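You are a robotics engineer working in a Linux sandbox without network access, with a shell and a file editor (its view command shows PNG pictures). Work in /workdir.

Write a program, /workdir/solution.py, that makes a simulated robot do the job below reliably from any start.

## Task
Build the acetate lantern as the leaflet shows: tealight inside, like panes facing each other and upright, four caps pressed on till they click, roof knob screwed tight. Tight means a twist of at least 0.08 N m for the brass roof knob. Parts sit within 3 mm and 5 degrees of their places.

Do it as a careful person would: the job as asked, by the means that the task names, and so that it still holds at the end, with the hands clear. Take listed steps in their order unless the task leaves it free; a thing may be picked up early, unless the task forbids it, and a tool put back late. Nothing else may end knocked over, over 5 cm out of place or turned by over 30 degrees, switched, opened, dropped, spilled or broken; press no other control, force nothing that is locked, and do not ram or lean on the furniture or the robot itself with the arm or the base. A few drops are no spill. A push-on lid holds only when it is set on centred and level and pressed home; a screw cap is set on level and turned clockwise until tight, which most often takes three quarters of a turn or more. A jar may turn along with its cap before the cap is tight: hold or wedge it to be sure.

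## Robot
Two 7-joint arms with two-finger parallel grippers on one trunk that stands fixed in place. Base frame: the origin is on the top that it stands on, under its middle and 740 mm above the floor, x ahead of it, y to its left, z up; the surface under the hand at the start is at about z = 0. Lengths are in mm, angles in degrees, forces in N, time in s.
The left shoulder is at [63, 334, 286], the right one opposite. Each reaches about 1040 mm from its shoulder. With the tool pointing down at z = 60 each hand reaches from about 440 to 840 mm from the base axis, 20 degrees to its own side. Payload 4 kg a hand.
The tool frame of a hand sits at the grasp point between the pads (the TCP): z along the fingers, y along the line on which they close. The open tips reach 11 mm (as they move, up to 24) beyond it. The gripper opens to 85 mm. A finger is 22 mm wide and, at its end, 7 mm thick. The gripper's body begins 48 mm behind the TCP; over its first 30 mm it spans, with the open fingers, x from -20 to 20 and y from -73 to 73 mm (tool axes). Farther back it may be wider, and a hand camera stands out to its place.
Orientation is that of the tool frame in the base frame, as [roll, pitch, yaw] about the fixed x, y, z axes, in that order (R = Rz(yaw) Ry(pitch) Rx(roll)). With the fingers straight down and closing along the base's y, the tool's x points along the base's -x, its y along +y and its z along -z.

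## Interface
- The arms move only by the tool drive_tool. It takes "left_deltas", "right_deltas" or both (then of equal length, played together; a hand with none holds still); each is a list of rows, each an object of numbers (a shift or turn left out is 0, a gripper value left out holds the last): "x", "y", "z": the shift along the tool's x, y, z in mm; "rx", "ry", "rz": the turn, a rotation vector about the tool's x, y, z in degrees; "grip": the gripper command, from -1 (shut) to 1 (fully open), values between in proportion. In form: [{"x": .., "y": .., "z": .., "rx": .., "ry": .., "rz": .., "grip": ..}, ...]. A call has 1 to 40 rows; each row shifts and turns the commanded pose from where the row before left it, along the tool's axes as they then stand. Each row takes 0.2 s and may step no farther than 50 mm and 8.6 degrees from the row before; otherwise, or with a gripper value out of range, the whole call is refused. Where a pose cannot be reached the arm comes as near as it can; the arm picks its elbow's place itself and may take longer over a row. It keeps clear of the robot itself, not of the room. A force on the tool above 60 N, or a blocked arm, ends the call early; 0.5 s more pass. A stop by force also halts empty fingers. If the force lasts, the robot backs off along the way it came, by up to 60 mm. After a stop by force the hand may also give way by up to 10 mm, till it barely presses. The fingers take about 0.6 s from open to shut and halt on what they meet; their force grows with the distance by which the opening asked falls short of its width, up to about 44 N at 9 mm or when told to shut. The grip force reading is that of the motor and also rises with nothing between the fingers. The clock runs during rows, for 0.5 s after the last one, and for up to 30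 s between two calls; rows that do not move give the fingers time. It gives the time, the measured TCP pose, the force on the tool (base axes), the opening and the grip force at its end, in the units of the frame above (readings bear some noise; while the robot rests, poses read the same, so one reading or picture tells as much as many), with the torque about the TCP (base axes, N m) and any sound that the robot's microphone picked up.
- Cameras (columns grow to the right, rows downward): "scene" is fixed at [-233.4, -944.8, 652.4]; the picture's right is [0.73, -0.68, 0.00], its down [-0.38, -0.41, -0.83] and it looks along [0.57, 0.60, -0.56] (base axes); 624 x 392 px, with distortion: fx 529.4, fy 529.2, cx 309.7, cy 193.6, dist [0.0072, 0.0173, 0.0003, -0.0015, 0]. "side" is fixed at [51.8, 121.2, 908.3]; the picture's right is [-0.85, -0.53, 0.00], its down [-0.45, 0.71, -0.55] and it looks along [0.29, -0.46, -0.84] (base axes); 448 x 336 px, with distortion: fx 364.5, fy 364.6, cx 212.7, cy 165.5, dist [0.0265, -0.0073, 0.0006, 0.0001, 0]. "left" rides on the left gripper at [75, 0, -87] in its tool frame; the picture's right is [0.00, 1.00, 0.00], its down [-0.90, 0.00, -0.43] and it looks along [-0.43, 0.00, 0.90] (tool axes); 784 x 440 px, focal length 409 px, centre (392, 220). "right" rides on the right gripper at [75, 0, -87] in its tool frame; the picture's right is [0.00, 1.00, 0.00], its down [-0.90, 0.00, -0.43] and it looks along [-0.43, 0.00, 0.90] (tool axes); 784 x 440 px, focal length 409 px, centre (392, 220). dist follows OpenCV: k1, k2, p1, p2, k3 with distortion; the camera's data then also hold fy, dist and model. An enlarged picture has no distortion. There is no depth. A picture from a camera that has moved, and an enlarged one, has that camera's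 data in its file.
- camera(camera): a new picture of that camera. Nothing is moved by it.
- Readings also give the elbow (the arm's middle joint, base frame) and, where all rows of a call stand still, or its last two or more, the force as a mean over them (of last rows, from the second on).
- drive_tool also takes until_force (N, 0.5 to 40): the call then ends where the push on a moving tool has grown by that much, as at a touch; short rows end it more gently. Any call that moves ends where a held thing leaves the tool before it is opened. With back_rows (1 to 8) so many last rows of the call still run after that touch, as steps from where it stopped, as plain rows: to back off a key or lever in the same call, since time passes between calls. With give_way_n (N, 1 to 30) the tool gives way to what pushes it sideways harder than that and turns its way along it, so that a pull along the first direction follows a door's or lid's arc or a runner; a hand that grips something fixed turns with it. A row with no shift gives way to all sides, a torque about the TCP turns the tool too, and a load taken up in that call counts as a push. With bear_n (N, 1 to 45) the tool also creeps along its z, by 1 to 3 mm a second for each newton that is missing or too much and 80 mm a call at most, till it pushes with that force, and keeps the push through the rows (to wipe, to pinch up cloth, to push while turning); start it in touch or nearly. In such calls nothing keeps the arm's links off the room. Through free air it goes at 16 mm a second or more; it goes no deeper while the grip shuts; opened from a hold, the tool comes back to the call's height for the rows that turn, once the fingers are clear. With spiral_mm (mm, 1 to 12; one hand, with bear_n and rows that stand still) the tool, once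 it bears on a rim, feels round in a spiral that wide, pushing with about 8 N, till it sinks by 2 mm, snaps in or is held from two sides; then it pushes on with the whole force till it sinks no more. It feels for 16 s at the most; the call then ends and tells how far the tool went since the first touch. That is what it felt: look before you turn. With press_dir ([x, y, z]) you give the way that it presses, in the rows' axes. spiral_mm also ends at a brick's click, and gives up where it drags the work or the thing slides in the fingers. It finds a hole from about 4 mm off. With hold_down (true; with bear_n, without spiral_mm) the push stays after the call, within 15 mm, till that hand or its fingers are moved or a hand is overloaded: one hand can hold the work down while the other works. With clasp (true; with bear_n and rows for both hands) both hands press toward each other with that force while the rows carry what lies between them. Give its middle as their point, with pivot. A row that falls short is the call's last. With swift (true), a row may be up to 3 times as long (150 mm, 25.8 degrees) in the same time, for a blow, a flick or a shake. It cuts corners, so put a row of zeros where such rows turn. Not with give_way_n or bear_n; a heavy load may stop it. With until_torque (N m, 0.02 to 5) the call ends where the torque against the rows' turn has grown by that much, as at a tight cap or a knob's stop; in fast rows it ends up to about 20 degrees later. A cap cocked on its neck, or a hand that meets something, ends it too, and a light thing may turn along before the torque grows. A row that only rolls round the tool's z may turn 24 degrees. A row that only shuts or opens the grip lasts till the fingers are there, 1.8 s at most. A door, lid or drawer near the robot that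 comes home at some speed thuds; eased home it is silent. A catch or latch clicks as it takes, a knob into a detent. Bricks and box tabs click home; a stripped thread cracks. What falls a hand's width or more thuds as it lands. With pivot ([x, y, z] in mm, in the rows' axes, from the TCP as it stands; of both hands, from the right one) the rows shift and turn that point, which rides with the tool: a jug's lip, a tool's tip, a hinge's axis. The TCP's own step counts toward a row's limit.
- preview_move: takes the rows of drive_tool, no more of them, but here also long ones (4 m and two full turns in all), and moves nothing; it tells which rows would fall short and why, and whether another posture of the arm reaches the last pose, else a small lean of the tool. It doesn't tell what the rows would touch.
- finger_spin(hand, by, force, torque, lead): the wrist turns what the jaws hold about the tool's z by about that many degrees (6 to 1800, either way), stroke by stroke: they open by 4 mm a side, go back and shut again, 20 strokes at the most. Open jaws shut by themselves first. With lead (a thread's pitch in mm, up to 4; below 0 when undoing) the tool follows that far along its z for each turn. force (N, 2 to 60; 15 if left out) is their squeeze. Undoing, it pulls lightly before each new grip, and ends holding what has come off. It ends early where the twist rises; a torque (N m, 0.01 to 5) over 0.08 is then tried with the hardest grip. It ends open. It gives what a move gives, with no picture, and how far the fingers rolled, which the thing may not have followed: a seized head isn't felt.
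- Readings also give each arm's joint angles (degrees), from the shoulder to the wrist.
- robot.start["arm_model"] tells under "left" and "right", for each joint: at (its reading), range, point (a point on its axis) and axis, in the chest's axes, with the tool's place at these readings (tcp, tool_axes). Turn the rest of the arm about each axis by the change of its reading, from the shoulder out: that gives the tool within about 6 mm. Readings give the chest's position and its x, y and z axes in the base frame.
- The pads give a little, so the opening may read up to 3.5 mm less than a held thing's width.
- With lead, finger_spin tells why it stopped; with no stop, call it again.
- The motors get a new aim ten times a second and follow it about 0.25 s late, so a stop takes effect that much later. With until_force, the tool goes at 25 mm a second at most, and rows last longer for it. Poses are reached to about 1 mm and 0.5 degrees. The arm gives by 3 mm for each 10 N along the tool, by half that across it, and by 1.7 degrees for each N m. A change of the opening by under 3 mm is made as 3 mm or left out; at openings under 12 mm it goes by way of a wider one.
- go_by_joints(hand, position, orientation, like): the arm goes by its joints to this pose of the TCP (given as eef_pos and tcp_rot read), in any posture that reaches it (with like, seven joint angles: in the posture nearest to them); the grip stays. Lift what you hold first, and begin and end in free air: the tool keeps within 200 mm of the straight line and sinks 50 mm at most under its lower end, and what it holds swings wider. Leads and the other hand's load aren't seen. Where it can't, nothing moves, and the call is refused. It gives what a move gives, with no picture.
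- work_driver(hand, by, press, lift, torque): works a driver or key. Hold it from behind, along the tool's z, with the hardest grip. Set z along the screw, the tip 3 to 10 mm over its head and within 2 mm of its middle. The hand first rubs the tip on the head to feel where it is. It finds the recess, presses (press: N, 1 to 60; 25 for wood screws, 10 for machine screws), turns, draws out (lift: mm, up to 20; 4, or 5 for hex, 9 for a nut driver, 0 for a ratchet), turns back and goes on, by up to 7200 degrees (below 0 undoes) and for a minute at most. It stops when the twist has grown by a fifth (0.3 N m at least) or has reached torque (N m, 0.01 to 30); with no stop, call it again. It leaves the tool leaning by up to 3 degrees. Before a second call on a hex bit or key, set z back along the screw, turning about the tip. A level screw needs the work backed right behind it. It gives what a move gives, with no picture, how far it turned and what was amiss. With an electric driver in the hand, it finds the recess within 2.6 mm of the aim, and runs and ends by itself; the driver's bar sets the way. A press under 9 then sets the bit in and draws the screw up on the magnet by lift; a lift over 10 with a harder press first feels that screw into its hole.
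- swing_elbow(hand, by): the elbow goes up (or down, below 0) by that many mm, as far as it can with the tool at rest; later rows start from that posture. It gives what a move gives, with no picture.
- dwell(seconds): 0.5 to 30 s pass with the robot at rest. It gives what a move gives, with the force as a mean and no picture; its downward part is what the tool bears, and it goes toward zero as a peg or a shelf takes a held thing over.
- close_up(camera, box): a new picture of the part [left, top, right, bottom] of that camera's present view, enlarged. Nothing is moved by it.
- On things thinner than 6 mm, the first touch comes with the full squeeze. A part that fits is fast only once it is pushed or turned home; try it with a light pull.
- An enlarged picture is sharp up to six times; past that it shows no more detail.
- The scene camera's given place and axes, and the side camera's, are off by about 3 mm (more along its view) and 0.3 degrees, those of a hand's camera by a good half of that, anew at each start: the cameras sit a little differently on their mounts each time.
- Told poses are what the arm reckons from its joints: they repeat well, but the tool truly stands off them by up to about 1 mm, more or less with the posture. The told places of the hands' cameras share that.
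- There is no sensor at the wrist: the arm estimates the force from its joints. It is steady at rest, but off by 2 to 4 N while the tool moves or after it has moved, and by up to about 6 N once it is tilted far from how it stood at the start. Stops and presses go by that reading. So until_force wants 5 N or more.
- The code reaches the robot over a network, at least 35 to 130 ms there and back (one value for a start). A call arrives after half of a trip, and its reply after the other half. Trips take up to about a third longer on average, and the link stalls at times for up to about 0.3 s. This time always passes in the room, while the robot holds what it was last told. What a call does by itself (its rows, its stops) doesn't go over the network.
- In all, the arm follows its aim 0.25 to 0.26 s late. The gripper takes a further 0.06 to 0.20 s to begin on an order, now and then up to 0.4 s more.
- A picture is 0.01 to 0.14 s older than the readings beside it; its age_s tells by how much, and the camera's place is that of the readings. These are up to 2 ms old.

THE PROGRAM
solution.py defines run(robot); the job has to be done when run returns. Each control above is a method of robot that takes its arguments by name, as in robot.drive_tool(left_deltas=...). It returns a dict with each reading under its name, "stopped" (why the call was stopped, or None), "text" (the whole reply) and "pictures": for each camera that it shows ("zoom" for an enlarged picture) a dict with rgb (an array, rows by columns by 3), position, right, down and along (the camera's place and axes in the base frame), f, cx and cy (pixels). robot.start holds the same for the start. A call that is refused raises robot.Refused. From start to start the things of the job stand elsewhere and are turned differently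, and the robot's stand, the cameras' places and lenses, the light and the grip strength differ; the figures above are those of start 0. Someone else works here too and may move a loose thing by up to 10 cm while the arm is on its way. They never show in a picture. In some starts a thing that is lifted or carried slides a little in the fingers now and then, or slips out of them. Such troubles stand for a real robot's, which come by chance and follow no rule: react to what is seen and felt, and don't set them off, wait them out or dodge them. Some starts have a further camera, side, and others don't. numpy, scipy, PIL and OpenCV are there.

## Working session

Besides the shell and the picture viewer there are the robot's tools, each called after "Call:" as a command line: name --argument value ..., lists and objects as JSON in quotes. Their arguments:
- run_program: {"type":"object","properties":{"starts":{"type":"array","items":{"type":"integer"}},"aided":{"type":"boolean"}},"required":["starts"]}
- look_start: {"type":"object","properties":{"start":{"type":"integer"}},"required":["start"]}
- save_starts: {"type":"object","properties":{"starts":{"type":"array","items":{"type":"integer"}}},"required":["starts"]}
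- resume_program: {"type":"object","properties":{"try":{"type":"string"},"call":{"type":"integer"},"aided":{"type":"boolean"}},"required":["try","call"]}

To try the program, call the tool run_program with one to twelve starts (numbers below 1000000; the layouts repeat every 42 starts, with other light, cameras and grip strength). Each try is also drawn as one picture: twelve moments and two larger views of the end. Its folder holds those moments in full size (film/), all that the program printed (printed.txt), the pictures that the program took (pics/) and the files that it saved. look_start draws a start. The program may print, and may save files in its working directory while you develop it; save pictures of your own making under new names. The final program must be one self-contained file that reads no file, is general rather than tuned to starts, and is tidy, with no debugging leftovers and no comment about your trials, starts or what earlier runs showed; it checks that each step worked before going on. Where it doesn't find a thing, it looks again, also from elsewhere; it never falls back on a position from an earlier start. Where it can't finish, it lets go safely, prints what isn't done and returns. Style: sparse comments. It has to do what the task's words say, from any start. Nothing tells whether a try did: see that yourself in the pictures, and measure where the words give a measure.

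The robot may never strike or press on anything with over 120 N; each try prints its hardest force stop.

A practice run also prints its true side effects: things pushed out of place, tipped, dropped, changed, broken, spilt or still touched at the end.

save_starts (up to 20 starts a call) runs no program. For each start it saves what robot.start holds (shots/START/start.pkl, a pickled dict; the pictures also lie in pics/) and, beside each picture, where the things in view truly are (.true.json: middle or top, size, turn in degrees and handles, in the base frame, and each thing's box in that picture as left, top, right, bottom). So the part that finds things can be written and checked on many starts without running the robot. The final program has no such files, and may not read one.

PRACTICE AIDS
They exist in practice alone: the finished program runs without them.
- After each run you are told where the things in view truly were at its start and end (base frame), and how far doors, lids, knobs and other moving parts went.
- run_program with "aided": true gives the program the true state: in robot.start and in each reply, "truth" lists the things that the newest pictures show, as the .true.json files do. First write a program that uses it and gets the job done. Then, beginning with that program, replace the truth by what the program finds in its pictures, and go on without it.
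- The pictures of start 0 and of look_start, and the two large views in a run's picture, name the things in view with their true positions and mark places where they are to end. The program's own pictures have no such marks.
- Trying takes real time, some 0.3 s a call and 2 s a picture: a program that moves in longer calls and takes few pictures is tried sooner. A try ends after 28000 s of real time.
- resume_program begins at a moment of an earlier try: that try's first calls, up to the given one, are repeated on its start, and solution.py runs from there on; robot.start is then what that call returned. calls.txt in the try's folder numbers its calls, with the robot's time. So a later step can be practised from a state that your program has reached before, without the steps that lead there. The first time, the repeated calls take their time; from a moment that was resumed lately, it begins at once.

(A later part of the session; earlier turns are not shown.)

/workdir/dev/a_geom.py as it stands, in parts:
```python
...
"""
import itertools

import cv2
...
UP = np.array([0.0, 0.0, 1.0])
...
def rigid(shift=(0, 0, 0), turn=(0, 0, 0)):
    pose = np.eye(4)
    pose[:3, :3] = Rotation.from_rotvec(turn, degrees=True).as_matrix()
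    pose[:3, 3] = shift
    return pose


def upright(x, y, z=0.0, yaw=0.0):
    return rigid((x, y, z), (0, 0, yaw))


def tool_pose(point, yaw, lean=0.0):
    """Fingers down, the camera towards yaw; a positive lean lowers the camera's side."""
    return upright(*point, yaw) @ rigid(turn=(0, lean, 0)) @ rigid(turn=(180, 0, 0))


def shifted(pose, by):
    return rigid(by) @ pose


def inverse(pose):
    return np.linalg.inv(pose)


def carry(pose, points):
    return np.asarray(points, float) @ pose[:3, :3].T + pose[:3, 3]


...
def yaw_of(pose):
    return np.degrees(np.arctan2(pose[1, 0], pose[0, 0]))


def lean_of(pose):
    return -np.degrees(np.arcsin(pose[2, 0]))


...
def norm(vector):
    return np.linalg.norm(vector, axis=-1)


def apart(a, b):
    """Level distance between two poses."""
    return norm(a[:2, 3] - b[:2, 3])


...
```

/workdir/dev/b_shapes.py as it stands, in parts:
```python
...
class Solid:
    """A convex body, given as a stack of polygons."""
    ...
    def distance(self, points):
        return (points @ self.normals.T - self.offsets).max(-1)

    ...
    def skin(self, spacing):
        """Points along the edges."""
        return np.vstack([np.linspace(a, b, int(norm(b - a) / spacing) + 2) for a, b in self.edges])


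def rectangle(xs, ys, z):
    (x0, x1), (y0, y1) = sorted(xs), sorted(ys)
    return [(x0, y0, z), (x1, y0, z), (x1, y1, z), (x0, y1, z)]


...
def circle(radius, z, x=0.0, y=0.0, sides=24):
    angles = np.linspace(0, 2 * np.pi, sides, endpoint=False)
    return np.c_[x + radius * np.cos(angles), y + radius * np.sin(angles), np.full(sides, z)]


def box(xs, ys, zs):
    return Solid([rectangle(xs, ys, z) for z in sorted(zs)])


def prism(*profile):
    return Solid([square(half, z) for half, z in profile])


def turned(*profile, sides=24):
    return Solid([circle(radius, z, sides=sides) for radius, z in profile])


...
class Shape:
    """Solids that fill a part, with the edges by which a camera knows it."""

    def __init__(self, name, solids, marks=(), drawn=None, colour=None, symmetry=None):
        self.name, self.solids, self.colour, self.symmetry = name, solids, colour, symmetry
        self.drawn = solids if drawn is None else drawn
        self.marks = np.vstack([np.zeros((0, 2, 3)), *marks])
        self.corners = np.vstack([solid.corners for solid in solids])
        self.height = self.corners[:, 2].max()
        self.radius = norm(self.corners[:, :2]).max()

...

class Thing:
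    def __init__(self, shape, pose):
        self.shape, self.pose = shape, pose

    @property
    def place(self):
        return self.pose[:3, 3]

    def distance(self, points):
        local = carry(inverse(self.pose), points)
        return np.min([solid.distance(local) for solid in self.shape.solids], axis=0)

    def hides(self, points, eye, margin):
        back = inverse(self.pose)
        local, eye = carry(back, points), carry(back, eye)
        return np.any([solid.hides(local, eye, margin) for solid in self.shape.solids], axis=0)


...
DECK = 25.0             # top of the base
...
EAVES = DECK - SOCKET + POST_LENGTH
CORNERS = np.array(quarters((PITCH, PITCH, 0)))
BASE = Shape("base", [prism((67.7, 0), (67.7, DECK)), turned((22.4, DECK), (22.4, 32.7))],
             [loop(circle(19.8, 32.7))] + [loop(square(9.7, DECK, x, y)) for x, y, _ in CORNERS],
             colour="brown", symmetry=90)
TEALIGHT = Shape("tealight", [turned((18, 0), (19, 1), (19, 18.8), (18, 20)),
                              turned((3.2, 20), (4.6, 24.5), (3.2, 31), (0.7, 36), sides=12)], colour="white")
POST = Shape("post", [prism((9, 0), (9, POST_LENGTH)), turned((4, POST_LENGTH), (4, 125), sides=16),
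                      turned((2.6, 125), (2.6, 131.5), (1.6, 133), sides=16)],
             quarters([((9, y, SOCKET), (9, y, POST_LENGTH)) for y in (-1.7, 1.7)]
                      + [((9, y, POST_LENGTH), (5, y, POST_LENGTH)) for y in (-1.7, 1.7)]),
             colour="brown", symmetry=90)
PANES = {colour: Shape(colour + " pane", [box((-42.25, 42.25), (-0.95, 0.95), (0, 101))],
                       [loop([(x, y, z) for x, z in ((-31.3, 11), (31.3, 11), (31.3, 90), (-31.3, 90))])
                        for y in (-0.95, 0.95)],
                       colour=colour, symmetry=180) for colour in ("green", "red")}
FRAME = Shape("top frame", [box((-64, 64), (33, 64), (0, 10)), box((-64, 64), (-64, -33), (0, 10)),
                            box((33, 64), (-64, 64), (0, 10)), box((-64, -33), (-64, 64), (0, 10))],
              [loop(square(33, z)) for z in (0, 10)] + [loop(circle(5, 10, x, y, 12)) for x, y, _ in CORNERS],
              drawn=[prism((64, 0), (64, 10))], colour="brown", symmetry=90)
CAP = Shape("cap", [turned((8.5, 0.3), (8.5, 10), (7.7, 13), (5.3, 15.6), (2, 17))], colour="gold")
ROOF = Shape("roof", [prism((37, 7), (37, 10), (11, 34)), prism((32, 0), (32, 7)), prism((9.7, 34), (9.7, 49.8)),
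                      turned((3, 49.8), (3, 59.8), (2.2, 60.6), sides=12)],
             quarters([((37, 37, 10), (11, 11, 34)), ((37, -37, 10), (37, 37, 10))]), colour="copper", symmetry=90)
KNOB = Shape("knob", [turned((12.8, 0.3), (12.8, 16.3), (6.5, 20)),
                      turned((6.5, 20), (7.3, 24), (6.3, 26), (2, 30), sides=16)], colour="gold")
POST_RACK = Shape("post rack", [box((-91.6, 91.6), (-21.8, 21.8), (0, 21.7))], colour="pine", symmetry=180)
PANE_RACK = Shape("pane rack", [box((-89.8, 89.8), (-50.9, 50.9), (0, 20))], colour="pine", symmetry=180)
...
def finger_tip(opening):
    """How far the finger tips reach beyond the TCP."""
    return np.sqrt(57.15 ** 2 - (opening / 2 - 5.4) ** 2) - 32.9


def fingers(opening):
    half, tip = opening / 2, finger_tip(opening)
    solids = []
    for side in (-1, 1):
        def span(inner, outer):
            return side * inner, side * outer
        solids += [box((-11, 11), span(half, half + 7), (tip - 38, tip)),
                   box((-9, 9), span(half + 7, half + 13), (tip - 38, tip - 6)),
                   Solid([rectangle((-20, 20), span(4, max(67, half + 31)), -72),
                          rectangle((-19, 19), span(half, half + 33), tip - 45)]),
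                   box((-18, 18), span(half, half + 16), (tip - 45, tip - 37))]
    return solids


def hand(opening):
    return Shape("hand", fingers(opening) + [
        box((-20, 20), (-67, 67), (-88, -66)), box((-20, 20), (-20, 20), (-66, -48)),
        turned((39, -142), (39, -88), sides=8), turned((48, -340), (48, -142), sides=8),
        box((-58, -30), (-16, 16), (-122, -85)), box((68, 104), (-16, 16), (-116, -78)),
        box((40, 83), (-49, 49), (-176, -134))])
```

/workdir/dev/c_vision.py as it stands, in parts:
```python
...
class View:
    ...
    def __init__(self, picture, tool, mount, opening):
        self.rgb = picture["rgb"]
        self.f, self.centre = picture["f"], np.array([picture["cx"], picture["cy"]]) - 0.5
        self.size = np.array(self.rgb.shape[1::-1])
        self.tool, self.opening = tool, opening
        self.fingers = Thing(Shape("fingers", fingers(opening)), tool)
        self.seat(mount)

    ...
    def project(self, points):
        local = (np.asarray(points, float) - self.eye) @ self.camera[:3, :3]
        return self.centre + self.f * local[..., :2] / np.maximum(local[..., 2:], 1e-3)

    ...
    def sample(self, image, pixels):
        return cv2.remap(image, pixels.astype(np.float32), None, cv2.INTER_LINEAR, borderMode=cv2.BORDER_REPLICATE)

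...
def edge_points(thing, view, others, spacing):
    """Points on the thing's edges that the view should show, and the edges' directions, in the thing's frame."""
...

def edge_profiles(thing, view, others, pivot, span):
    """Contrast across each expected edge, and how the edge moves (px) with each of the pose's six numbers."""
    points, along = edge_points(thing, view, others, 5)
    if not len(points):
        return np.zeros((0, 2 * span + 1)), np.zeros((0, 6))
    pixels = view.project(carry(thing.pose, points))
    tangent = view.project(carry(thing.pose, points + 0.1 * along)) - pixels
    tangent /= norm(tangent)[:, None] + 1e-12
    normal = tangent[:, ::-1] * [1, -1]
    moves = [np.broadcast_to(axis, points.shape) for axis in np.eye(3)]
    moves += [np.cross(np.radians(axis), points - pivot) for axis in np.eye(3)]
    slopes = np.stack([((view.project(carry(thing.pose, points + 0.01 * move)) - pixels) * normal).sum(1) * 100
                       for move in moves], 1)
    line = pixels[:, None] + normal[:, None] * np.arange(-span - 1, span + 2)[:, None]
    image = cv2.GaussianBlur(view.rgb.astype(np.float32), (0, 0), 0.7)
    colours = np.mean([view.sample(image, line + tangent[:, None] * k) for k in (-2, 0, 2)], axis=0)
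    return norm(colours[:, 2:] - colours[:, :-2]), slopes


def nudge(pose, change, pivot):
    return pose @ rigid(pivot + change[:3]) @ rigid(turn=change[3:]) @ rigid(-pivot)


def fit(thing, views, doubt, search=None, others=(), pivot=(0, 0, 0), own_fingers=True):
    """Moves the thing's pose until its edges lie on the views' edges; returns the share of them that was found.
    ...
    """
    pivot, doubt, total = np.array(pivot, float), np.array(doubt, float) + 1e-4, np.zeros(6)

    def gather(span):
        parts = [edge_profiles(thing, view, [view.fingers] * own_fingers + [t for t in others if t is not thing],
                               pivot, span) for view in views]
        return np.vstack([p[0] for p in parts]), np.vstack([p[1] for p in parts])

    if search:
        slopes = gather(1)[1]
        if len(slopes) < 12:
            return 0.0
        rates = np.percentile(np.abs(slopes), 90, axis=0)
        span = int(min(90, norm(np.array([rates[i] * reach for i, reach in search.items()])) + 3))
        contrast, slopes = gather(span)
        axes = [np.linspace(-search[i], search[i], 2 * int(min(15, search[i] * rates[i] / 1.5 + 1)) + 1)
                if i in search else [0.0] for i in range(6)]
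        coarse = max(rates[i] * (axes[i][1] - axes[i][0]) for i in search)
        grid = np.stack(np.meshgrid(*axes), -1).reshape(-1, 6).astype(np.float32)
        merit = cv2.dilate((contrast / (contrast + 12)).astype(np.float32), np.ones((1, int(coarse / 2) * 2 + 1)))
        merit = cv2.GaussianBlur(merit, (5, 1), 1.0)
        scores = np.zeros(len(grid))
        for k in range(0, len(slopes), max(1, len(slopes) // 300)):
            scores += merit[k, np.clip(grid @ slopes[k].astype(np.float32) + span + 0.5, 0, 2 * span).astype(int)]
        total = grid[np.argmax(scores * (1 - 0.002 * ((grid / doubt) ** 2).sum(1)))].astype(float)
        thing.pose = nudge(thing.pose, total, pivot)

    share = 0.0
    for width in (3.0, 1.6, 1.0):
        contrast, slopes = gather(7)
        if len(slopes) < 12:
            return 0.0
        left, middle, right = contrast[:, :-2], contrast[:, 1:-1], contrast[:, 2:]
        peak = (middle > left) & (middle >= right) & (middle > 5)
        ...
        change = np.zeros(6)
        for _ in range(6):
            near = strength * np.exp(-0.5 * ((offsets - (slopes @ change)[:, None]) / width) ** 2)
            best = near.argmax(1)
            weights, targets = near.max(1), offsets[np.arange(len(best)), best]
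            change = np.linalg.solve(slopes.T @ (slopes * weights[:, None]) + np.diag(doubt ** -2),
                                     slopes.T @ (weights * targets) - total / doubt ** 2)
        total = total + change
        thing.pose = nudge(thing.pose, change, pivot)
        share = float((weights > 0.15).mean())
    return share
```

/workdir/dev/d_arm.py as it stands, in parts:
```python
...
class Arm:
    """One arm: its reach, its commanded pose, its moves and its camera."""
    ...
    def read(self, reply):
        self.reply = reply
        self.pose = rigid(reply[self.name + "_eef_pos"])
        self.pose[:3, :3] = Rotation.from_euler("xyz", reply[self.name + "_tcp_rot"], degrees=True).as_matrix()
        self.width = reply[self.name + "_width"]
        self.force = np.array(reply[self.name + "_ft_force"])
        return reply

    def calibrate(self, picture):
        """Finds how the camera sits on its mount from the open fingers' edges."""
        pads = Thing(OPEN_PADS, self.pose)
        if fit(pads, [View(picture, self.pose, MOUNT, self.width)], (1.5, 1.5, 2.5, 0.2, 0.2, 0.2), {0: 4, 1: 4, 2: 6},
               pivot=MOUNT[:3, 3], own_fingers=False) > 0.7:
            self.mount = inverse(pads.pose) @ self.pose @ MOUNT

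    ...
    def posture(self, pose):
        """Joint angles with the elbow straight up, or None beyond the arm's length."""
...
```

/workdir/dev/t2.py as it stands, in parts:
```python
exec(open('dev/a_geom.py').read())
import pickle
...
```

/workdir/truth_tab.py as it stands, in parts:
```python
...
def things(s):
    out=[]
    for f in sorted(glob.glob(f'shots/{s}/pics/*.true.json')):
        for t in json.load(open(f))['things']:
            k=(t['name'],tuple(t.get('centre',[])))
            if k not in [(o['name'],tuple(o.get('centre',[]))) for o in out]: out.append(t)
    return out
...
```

```bash
cd /workdir; python3 - <<'E'
p='dev/b_shapes.py'; s=open(p).read()
s=s.replace('''    def __init__(self, name, solids, marks=(), drawn=None, colour=None, symmetry=None):
        self.name, self.solids, self.colour, self.symmetry = name, solids, colour, symmetry
''','''    def __init__(self, name, solids, marks=(), drawn=None, colour=None, symmetry=None, hold=None):
        self.name, self.solids, self.colour, self.symmetry, self.hold = name, solids, colour, symmetry, hold
''')
s=s.replace('''        self.height = self.corners''','''        self.skin = np.vstack([solid.skin(8.0) for solid in solids])
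        self.height = self.corners''')
s=s.replace('''        return np.vstack([np.linspace(a, b, int(norm(b - a) / spacing) + 2) for a, b in self.edges])''',
'''        points = np.vstack([np.linspace(a, b, int(norm(b - a) / spacing) + 2) for a, b in self.edges])
        return points[np.unique(np.round(points * 2 / spacing), axis=0, return_index=True)[1]]''')
s=s.replace('''class Thing:''','''Hold = collections.namedtuple("Hold", "width opening tips offset", defaults=[0.0])


class Thing:''')
s=s.replace('''sides=12)], colour="white")''','''sides=12)],
                 colour="white", hold=Hold(38, 52, 9.5))''')
s=s.replace('''             colour="brown", symmetry=90)
PANES''','''             colour="brown", symmetry=90, hold=Hold(18, 32, 90))
PANES''')
s=s.replace('''colour=colour, symmetry=180) for''','''colour=colour, symmetry=180, hold=Hold(2, 20, 82)) for''')
s=s.replace('''drawn=[prism((64, 0), (64, 10))], colour="brown", symmetry=90)''','''drawn=[prism((64, 0), (64, 10))], colour="brown", symmetry=90, hold=Hold(31, 45, 1.5, 48.5))''')
s=s.replace('''(2, 17))], colour="gold")''','''(2, 17))], colour="gold",
            hold=Hold(17, 29, 2))''')
s=s.replace('''colour="copper", symmetry=90)''','''
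             colour="copper", symmetry=90, hold=Hold(20, 33, 36))''').replace("]), \n","]),\n")
s=s.replace('''(2, 30), sides=16)], colour="gold")''','''(2, 30), sides=16)],
             colour="gold", hold=Hold(25.2, 39, 3))''')
s=s.replace('''def fingers(opening):''','''@functools.lru_cache(maxsize=None)
def fingers(opening):''').replace('''def hand(opening):
    return Shape("hand", fingers(opening) + [''','''@functools.lru_cache(maxsize=None)
def hand(opening):
    return Shape("hand", fingers(opening).solids + [''').replace('''    return solids
''','''    return Shape("fingers", solids)
''')
open(p,'w').write(s)
p='dev/a_geom.py'; s=open(p).read()
s=s.replace('import itertools\n','import collections\nimport functools\nimport itertools\n')
s=s.replace('''def shifted(''','''def levelled(pose, z=None):
    return upright(*pose[:2, 3], pose[2, 3] if z is None else z, yaw_of(pose))


def raised(pose, by):
    return shifted(pose, UP * by)


def at_height(pose, z):
    return raised(pose, z - pose[2, 3])


def shifted(''')
open(p,'w').write(s)
p='dev/c_vision.py'; s=open(p).read()
s=s.replace('Thing(Shape("fingers", fingers(opening)), tool)','Thing(fingers(round(opening)), tool)')
s=s.replace('''def edge_profiles(thing, view, others, pivot, span):
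    """Contrast across each expected edge, and how the edge moves (px) with each of the pose's six numbers."""
    points, along = edge_points(thing, view, others, 5)
    if not len(points):
        return np.zeros((0, 2 * span + 1)), np.zeros((0, 6))
    pixels = view.project(carry(thing.pose, points))
    tangent = view.project(carry(thing.pose, points + 0.1 * along)) - pixels
''','''def edge_profiles(thing, view, others, frame, span):
    """Contrast across each expected edge, and how the edge moves (px) with shifts along and turns about frame's axes."""
    points, along = edge_points(thing, view, others, 5)
    if not len(points):
        return np.zeros((0, 2 * span + 1)), np.zeros((0, 6))
    points, along = carry(thing.pose, points), along @ thing.pose[:3, :3].T
    pixels = view.project(points)
    tangent = view.project(points + 0.1 * along) - pixels
''')
s=s.replace('''    moves = [np.broadcast_to(axis, points.shape) for axis in np.eye(3)]
    moves += [np.cross(np.radians(axis), points - pivot) for axis in np.eye(3)]
    slopes = np.stack([((view.project(carry(thing.pose, points + 0.01 * move)) - pixels) * normal).sum(1) * 100
                       for move in moves], 1)
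''','''    axes = frame[:3, :3].T
    moves = list(axes) + [np.cross(np.radians(axis), points - frame[:3, 3]) for axis in axes]
    slopes = np.stack([((view.project(points + 0.01 * move) - pixels) * normal).sum(1) * 100 for move in moves], 1)
''')
s=s.replace('''    image = cv2.GaussianBlur(view.rgb.astype(np.float32), (0, 0), 0.7)
    colours = np.mean([view.sample(image, line''','''    colours = np.mean([view.sample(view.smooth, line''')
s=s.replace('''        self.rgb = picture["rgb"]
''','''        self.rgb = picture["rgb"]
        self.smooth = cv2.GaussianBlur(self.rgb.astype(np.float32), (0, 0), 0.7)
''')
i=s.index('def nudge'); j=s.index('    if search:')
s=s[:i]+'''def fit(group, views, doubt, search=None, others=(), pivot=(0, 0, 0), own_fingers=True):
    """Moves a group of things as one until their edges lie on the views' edges; returns the share that was found.

    doubt: how far each of x, y, z and the turns about them may be off, in the first thing's frame and about pivot.
    search: {index: range} of those that are scanned first.
    """
    doubt, total = np.array(doubt, float) + 1e-4, np.zeros(6)
    blockers = list(dict.fromkeys([*group, *others]))

    def gather(span):
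        parts = [edge_profiles(thing, view, [view.fingers] * own_fingers + [t for t in blockers if t is not thing],
                               group[0].pose @ rigid(pivot), span) for view in views for thing in group]
        return np.vstack([p[0] for p in parts]), np.vstack([p[1] for p in parts])

    def nudge(change):
        frame = group[0].pose @ rigid(pivot)
        move = frame @ rigid(change[:3], change[3:]) @ inverse(frame)
        for thing in group:
            thing.pose = move @ thing.pose

'''+s[j:]
s=s.replace('thing.pose = nudge(thing.pose, total, pivot)','nudge(total)').replace('thing.pose = nudge(thing.pose, change, pivot)','nudge(change)')
open(p,'w').write(s)
p='dev/d_arm.py'; s=open(p).read()
s=s.replace('if fit(pads, [View','if fit([pads], [View')
open(p,'w').write(s)
p='dev/dims.py'; s=open(p).read()
s='''def nudge(pose, change, pivot):
    return pose @ rigid(pivot + change[:3]) @ rigid(turn=change[3:]) @ rigid(-pivot)
'''+s
open(p,'w').write(s)
E
cat > dev/f_plan.py <<'E'


# ---------------------------------------------------------------- planning

LEANS = (0, 8, -8, 15, -15, 22, -22, 30, -30)
ARM_BASE = Shape("arm base", [turned((58, 0), (58, 340), sides=12)])
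POLE = Shape("pole", [Solid([circle(32, z, 15 - 0.225 * z, sides=8) for z in (0, 700)]),
                      box((-110, 98), (-42, 42), (50, 120)), turned((50, 0), (50, 60), sides=8)])
BACKDROP = Shape("leaflets and wall", [Solid([rectangle((x, 900), (-900, 900), z) for x, z in ((562, 60), (672, 280))]),
                                       box((735, 900), (-900, 900), (0, 900))])


def grasp_pose(hold, lean, side):
    """The tool's pose in a part's frame, with the finger tips' lowest corner at the hold's height."""
    edge = 11.0 if lean >= 0 else -11.0
    corner = (edge * max(0.35, 1 - abs(lean) / 35), side * hold.offset, hold.tips)
    return tool_pose(corner, 0, lean) @ rigid((-edge, 0, -finger_tip(hold.width)))


def likenesses(shape, pose):
    """The poses in which a part looks the same."""
    return [pose @ upright(0, 0, 0, yaw) for yaw in range(0, 360, shape.symmetry or 20)]


def gap(a, b, enough=12.0):
    """Distance between two things, counted up to enough."""
    least = enough
    for solid, other in ((a, b), (b, a)):
        points = carry(inverse(solid.pose) @ other.pose, other.shape.skin)
        corners = solid.shape.corners
        points = points[((points > corners.min(0) - enough) & (points < corners.max(0) + enough)).all(1)]
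        if len(points):
            least = min([least] + [body.distance(points).min() for body in solid.shape.solids])
    return least


def clearance(tool, opening, obstacles):
    """How near the hand comes to anything, the table apart."""
    body = Thing(hand(opening), tool)
    near = [thing for thing in obstacles if apart(thing.pose, tool) < thing.shape.radius + 260]
    return min([12.0] + [gap(body, thing) for thing in near])


Stance = collections.namedtuple("Stance", "cost pose")
Plan = collections.namedtuple("Plan", "cost arm grasp source target")


def stance(arm, poses, grasp, opening, obstacles, top):
    """Of a part's alike poses, the one at which the hand comes down most easily; None if there is none."""
    ranked = []
    for pose in poses:
        tool = pose @ grasp
        slack = min(arm.slack(tool), arm.slack(at_height(tool, max(top + grasp[2, 3], tool[2, 3]))))
        if slack > 0:
            ranked.append(Stance(60 / (slack + 3) + abs(arm.posture(tool)[6]) / 150, pose))
    best = None
    for cost, pose in sorted(ranked, key=lambda entry: entry.cost):
        if best and cost > best.cost:
            break
        free = 12.0
        for height in (0, 20, 45, 80, 120):
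            free = min(free, clearance(raised(pose @ grasp, height), opening, obstacles))
            if free < 1.2:
                break
        else:
            cost += 8 / free - 8 / 12
            if best is None or cost < best.cost:
                best = Stance(cost, pose)
    return best


def plan_carry(arms, part, goal, obstacles, top, leans=LEANS):
    """The easiest way to take a part and set it down at goal with one grip; None if there is none."""
    hold, best = part.shape.hold, None
    for lean, arm, side in itertools.product(leans, arms, (1, -1) if hold.offset else (0,)):
        cost = abs(lean) / 8 + (0.5 if arm.parked else 0)
        if best and cost > best.cost:
            continue
        grasp = grasp_pose(hold, lean, side)
        source = stance(arm, likenesses(part.shape, levelled(part.pose)), grasp, hold.opening, obstacles, top)
        target = source and stance(arm, likenesses(part.shape, goal), grasp, hold.opening, obstacles, top)
        if target and (best is None or cost + source.cost + target.cost < best.cost):
            best = Plan(cost + source.cost + target.cost, arm, grasp, source.pose, target.pose)
    return best
E
cat > dev/sim.py <<'E'
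class FakeRobot:
    def __init__(s,n): s.start=pickle.load(open(f'shots/{n}/start.pkl','rb'))
KIND={'lantern base':BASE,'lantern post':POST,'battery tealight':TEALIGHT,'green lantern pane':PANES['green'],'red lantern pane':PANES['red'],'lantern top frame':FRAME,'copper lantern roof':ROOF,'gold post cap':CAP,'brass roof knob':KNOB}
def from_truth(T):
    out=[Thing(KIND[t['name']],upright(*t['centre'][:2],t['foot_top_z'][0],t['yaw'])) for t in T if t['name'] in KIND]
    for rack,names in((POST_RACK,('post',)),(PANE_RACK,('green pane','red pane'))):
        P=np.array([t.place for t in out if t.shape.name in names])
        if len(P)==4:
            u=np.linalg.svd(P-P.mean(0))[2][0]; out.append(Thing(rack,upright(*P.mean(0)[:2],0,np.degrees(np.arctan2(u[1],u[0])))))
    return out
E
cat > dev/t9.py <<'E'
for f in 'a_geom b_shapes c_vision d_arm f_plan dbg sim'.split(): exec(open(f'dev/{f}.py').read())
sys.path.insert(0,'.'); from truth_tab import things; import time
for s in range(42):
    t0=time.time(); rb=FakeRobot(s); arms=[Arm(rb,n) for n in('left','right')]; T=from_truth(things(s))
    fixed=[Thing(ARM_BASE,upright(*a.shoulder[:2])) for a in arms]+[Thing(POLE,np.eye(4)),Thing(BACKDROP,np.eye(4))]
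    of=lambda sh:[t for t in T if t.shape is sh]; B=of(BASE)[0].pose
    jobs=[(t,upright(0,0,DECK)) for t in of(TEALIGHT)]+[(t,upright(*c[:2],13)) for t,c in zip(of(POST),CORNERS)]
    jobs+=[(t,upright(0,0,0,y)@upright(0,48,DECK)) for t,y in zip(of(PANES['green'])+of(PANES['red']),(0,180,90,270))]
    jobs+=[(of(FRAME)[0],upright(0,0,EAVES))]+[(t,upright(*c[:2],EAVES+10)) for t,c in zip(of(CAP),CORNERS)]+[(of(ROOF)[0],upright(0,0,EAVES+3))]
    line=f'{s:2d} {B[0,3]:4.0f},{B[1,3]:4.0f} '
    for t,g in jobs:
        p=plan_carry(arms,t,B@g,fixed+[o for o in T if o is not t],165)
        line+=f' {t.shape.name[:2]}:'+(f'{p.arm.name[0].upper()}{lean_of(p.grasp):+.0f}/{p.cost:.0f}' if p else '----')
        t.pose=B@g
    print(line,'%.0fs'%(time.time()-t0),flush=True)
E
python3 dev/t9.py
```

```text
 0  311,-371  te:R+15/8 po:R+30/14 po:L-22/10 po:L-15/7 po:R+22/8 gr:R+15/8 gr:R+30/13 re:R+22/8 re:R+15/7 to:R-0/7 ca:R+8/7 ca:R+8/7 ca:R+15/9 ca:---- ro:R-0/6 5s
 1  274,   7  te:L+8/6 po:R-0/4 po:R-0/4 po:R-0/4 po:R-0/5 gr:L-0/5 gr:L-0/5 re:L-0/5 re:L-8/5 to:L-0/4 ca:R-0/8 ca:R+8/8 ca:R+15/9 ca:L+8/7 ro:L+8/5 9s
 2  222,  88  te:R-15/8 po:R-0/6 po:R-8/7 po:L+8/7 po:L-0/4 gr:R-0/4 gr:R-0/5 re:R-0/4 re:R-0/4 to:R-0/4 ca:L+8/7 ca:L+8/8 ca:L+22/11 ca:R+8/7 ro:L+15/7 9s
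 3  132,  53  te:R+15/6 po:R-0/4 po:---- po:L-0/5 po:R-0/4 gr:---- gr:L-0/6 re:L-0/5 re:R-0/6 to:R-0/4 ca:L+22/10 ca:L-0/7 ca:L+8/7 ca:R-0/7 ro:R-0/4 10s
 4  248,   4  te:L+15/6 po:R-0/5 po:R-0/5 po:R-0/4 po:R-0/4 gr:L-0/5 gr:L-0/5 re:L-0/5 re:R-0/5 to:R-0/4 ca:L-0/6 ca:L-15/9 ca:R+8/11 ca:---- ro:L+8/5 9s
 5  179, -14  te:R+8/7 po:R+8/6 po:R-0/4 po:R-0/4 po:L-0/7 gr:L-0/5 gr:L-0/5 re:L-0/5 re:L-8/6 to:L-0/4 ca:L-8/7 ca:L-0/6 ca:L+15/9 ca:L-8/8 ro:R-0/4 10s
 6  187,  68  te:L+15/7 po:R-0/5 po:R-0/6 po:L+8/5 po:R-8/6 gr:R-0/5 gr:L-0/5 re:L-0/5 re:R-0/5 to:R-0/4 ca:L+15/9 ca:R+8/7 ca:L-0/6 ca:L+22/11 ro:L-0/7 10s
 7  303,-340  te:L-15/8 po:R+22/9 po:L-15/7 po:L-8/6 po:L-22/8 gr:R-0/7 gr:R+30/15 re:R+22/8 re:R+15/7 to:R+8/7 ca:R+8/8 ca:R+8/7 ca:L+15/11 ca:R+22/10 ro:R+22/7 5s
 8  239,-410  te:L-22/9 po:L-22/13 po:L-15/8 po:R+30/11 po:R+15/7 gr:R+22/9 gr:R+15/8 re:R+30/21 re:R+8/10 to:R+15/7 ca:R+15/9 ca:R+30/11 ca:R+22/11 ca:R+15/9 ro:R+22/8 4s
 9  296,  -5  te:L+15/7 po:R-0/5 po:R-0/4 po:R-0/4 po:L-0/4 gr:L-0/4 gr:L-0/4 re:L-0/4 re:L-0/4 to:L-0/4 ca:L-0/7 ca:L-0/6 ca:L-0/6 ca:R+8/8 ro:L+8/5 12s
10  232, -10  te:---- po:L-0/5 po:R-0/4 po:R-0/4 po:L-0/4 gr:L-0/5 gr:L-0/5 re:L-0/4 re:L-0/5 to:L-0/4 ca:L+8/7 ca:L+8/7 ca:R+8/7 ca:L-0/7 ro:R-0/4 10s
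11  276,-406  te:R+22/9 po:L-15/9 po:R+30/10 po:R+22/8 po:R+15/7 gr:R+22/10 gr:R+22/8 re:R+22/8 re:R+15/7 to:R-0/8 ca:R+15/11 ca:R+30/11 ca:R+8/8 ca:R+8/8 ro:R+8/6 4s
12  284,   8  te:R+8/5 po:R-0/4 po:R-0/4 po:R-0/4 po:L-0/4 gr:L-0/5 gr:L-0/4 re:L-0/5 re:R+8/6 to:L-0/4 ca:L-0/5 ca:L+15/8 ca:---- ca:L+8/7 ro:L+8/5 10s
13  218, -57  te:L+8/6 po:R-0/5 po:R-0/5 po:L-0/5 po:L-0/4 gr:L-8/7 gr:L-0/5 re:L-0/5 re:R+8/7 to:L-0/4 ca:L-15/10 ca:R+15/8 ca:L-0/7 ca:R+15/8 ro:R-0/5 10s
14  270,-381  te:R+30/14 po:L-15/7 po:L-30/10 po:R+22/8 po:R+15/7 gr:R+30/14 gr:R+15/8 re:R+15/7 re:R+15/8 to:R+22/8 ca:R+22/11 ca:R+22/11 ca:R+8/8 ca:R+8/8 ro:R+15/7 4s
15  321,  -7  te:L+15/7 po:R-0/4 po:R-0/4 po:R-0/4 po:R-0/4 gr:L-0/4 gr:L-0/4 re:L-0/5 re:R-0/5 to:R-0/4 ca:L-0/7 ca:L+15/9 ca:L-15/9 ca:L-0/6 ro:L-0/4 10s
16  296,  -8  te:L+15/7 po:R-0/4 po:R-0/4 po:R-0/4 po:L-0/4 gr:L-0/4 gr:L-0/4 re:L-0/5 re:L-0/5 to:R-0/4 ca:L-0/6 ca:L-8/8 ca:L+8/7 ca:L-0/6 ro:R-0/4 12s
17  239,-400  po:R+22/10 po:R+22/8 po:L-15/7 po:R+30/13 gr:R+15/9 gr:R+22/12 re:R+15/8 re:R+22/11 to:R+15/8 ca:R+15/9 ca:R+30/11 ca:R+15/10 ca:R+30/12 ro:R+15/8 3s
18  266,-403  te:L-22/9 po:R+22/10 po:R+22/8 po:L-22/8 po:R+30/11 gr:R+15/8 gr:R+22/10 re:R+22/8 re:R+22/9 to:R+22/7 ca:R+8/9 ca:R+8/8 ca:R+15/9 ca:R+30/11 ro:R+15/7 5s
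19  200,   2  te:R+8/6 po:R-0/5 po:R-0/4 po:R-0/4 po:L-0/4 gr:L-0/5 gr:L-0/4 re:L-0/6 re:L-0/5 to:R-0/5 ca:L+15/8 ca:R+15/8 ca:L+8/7 ca:L-0/6 ro:L+8/5 11s
20  246,-404  te:L-22/9 po:R+30/13 po:R+22/8 po:R+15/7 po:L-15/7 gr:R+22/9 gr:R+22/8 re:R+15/9 re:R+30/12 to:R+15/7 ca:R+30/12 ca:R+15/9 ca:R+8/8 ca:R+22/10 ro:R+8/7 5s
21  297, -43  te:R+8/6 po:R-0/4 po:R-0/4 po:R-0/4 po:L-0/4 gr:L-0/4 gr:L-0/4 re:L-0/4 re:L-0/4 to:L-0/4 ca:L+15/10 ca:L-0/6 ca:L-15/9 ca:R-0/9 ro:L+8/5 9s
22  173,  17  te:L+15/7 po:R-0/4 po:R-0/4 po:R-0/6 po:R-0/5 gr:R-0/5 gr:L-0/4 re:L-0/7 re:R-0/5 to:R-0/4 ca:R+8/7 ca:L+15/9 ca:R+15/8 ca:R+15/8 ro:R-8/6 11s
23  262,  51  te:R+8/6 po:R-0/4 po:R-0/4 po:R-0/4 po:R-0/5 gr:L-0/5 gr:L-0/5 re:L-0/6 re:R-0/5 to:R-0/4 ca:L+8/7 ca:---- ca:---- ca:L-0/7 ro:R-8/6 9s
24  293,-414  te:R+22/9 po:R+30/12 po:L-30/11 po:L-22/7 po:R+22/9 gr:R-0/7 gr:R+30/13 re:R+15/7 re:R+8/6 to:R+8/7 ca:R+8/7 ca:R+8/7 ca:R+22/11 ca:R+15/9 ro:R+8/6 5s
25  292, -22  te:R-0/6 po:R-0/5 po:R-0/4 po:R-0/4 po:L-0/5 gr:L-0/5 gr:L-0/4 re:L-0/4 re:R-0/6 to:L-0/4 ca:L+8/7 ca:R-0/9 ca:R+15/8 ca:L+22/11 ro:R-0/4 10s
26  240,-382  te:L-15/8 po:R+30/13 po:L-15/8 po:L-15/8 po:L-30/9 gr:R+15/10 gr:R+30/15 re:R+22/9 re:R+15/9 to:R+30/8 ca:R+8/8 ca:R+8/9 ca:R+30/12 ca:R+30/11 ro:R+15/7 4s
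27  278,  -4  te:R+8/6 po:R-0/4 po:R-0/4 po:L-0/4 po:L-0/4 gr:R-0/5 gr:L-0/4 re:L-0/4 re:R-0/4 to:L-0/4 ca:L-8/8 ca:L+15/9 ca:L-8/8 ca:---- ro:L+8/5 9s
28  217,  57  te:R-15/9 po:R-0/4 po:R-0/4 po:R-0/4 po:R-0/4 gr:L-0/5 gr:L-0/6 re:L-0/4 re:R-0/4 to:R-0/4 ca:L+22/9 ca:R-0/7 ca:L+8/7 ca:L+8/9 ro:L+15/6 9s
29  204,  49  te:L+8/8 po:R-0/4 po:R-0/5 po:R-0/5 po:R-0/4 gr:L-0/5 gr:L-0/5 re:L-0/4 re:R-0/5 to:R-0/4 ca:R+15/8 ca:R+15/8 ca:L+8/7 ca:L+8/8 ro:L+15/6 12s
30  253,-347  te:L-15/7 po:L-8/6 po:L-22/8 po:R+8/7 po:R+8/7 gr:---- gr:R+22/11 re:R+22/8 re:R+22/8 to:L-22/7 ca:R+22/11 ca:R+30/11 ca:---- ca:R+22/10 ro:R+15/7 4s
31  305,-415  te:L-22/10 po:R+22/12 po:R+22/9 po:L-22/8 po:R+15/8 gr:R-0/6 gr:R+22/10 re:R+8/7 re:R+8/6 to:R+8/6 ca:R+15/8 ca:R+8/7 ca:R+15/10 ca:R+8/9 ro:R+15/6 5s
32  309,-402  te:R+15/8 po:R+22/14 po:L-22/9 po:L-22/8 po:R+15/8 gr:R-0/6 gr:R+15/10 re:R+8/7 re:R+8/6 to:R-0/7 ca:R+8/7 ca:R+30/20 ca:R+22/10 ca:R+8/9 ro:R+15/6 4s
33  229,-418  te:L-22/9 po:R+22/11 po:R+22/9 po:L-15/8 po:R+30/11 gr:R+8/10 gr:R+30/23 re:R+22/9 re:R+15/9 to:R+15/8 ca:R+8/8 ca:R+8/9 ca:R+30/13 ca:R+22/11 ro:R+22/7 4s
34  305,  -8  te:R+8/6 po:R-0/5 po:R-0/4 po:R-0/4 po:L-0/4 gr:L-0/4 gr:L-0/4 re:L-0/4 re:L-0/4 to:L-0/4 ca:L-0/6 ca:R+15/8 ca:L-0/7 ca:L-0/7 ro:---- 12s
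35  244,   6  te:L+8/6 po:R-0/4 po:R-0/5 po:R-0/5 po:R-0/4 gr:L-0/5 gr:L-0/4 re:L-0/5 re:R-0/5 to:R-0/4 ca:R+8/7 ca:L-15/9 ca:L+22/10 ca:R-0/6 ro:L+8/5 11s
36  185,   0  te:R+8/7 po:R-0/5 po:R-0/4 po:R-0/4 po:L-0/6 gr:L-0/5 gr:L-0/5 re:L-0/6 re:L-8/7 to:L-0/4 ca:L-8/8 ca:L-0/6 ca:L+22/11 ca:L+8/7 ro:L+8/5 9s
37  269,-385  te:L-30/13 po:R+22/12 po:R+22/8 po:R+15/7 po:L-15/7 gr:R+15/7 gr:R+22/8 re:R+15/8 re:R+30/13 to:R+8/7 ca:R+30/11 ca:R+8/8 ca:R+22/9 ca:R+15/15 ro:R+15/6 4s
38  292,-412  te:R+30/9 po:R+22/11 po:R+22/8 po:L-22/7 po:R+30/9 gr:R+8/7 gr:R+22/10 re:R+15/7 re:R+15/7 to:R-0/7 ca:R+8/8 ca:R-0/7 ca:R+30/12 ca:R+15/10 ro:R+8/6 4s
39  310,  -4  te:L+8/6 po:R-0/4 po:R-0/4 po:R-0/5 po:R-0/4 gr:R-0/5 gr:L-0/4 re:L-0/5 re:R-0/4 to:L-0/4 ca:L-0/6 ca:R+8/7 ca:L-22/10 ca:L-0/7 ro:R-8/6 10s
40  344, -85  te:R+8/6 po:R-0/4 po:R-0/4 po:R-0/5 po:R-0/4 gr:L-0/5 gr:L-0/5 re:L-0/4 re:L-8/5 to:L-0/4 ca:R+15/8 ca:L+8/8 ca:L-15/8 ca:L-0/7 ro:R-0/4 10s
41  184, -47  te:L-0/8 po:R+8/7 po:R-0/5 po:R-0/5 po:L-0/6 gr:L-0/5 gr:L-0/4 re:L-0/5 re:L-8/6 to:L+8/4 ca:R+22/9 ca:L+8/9 ca:L-8/9 ca:L-0/7 ro:R-0/5 10s
```

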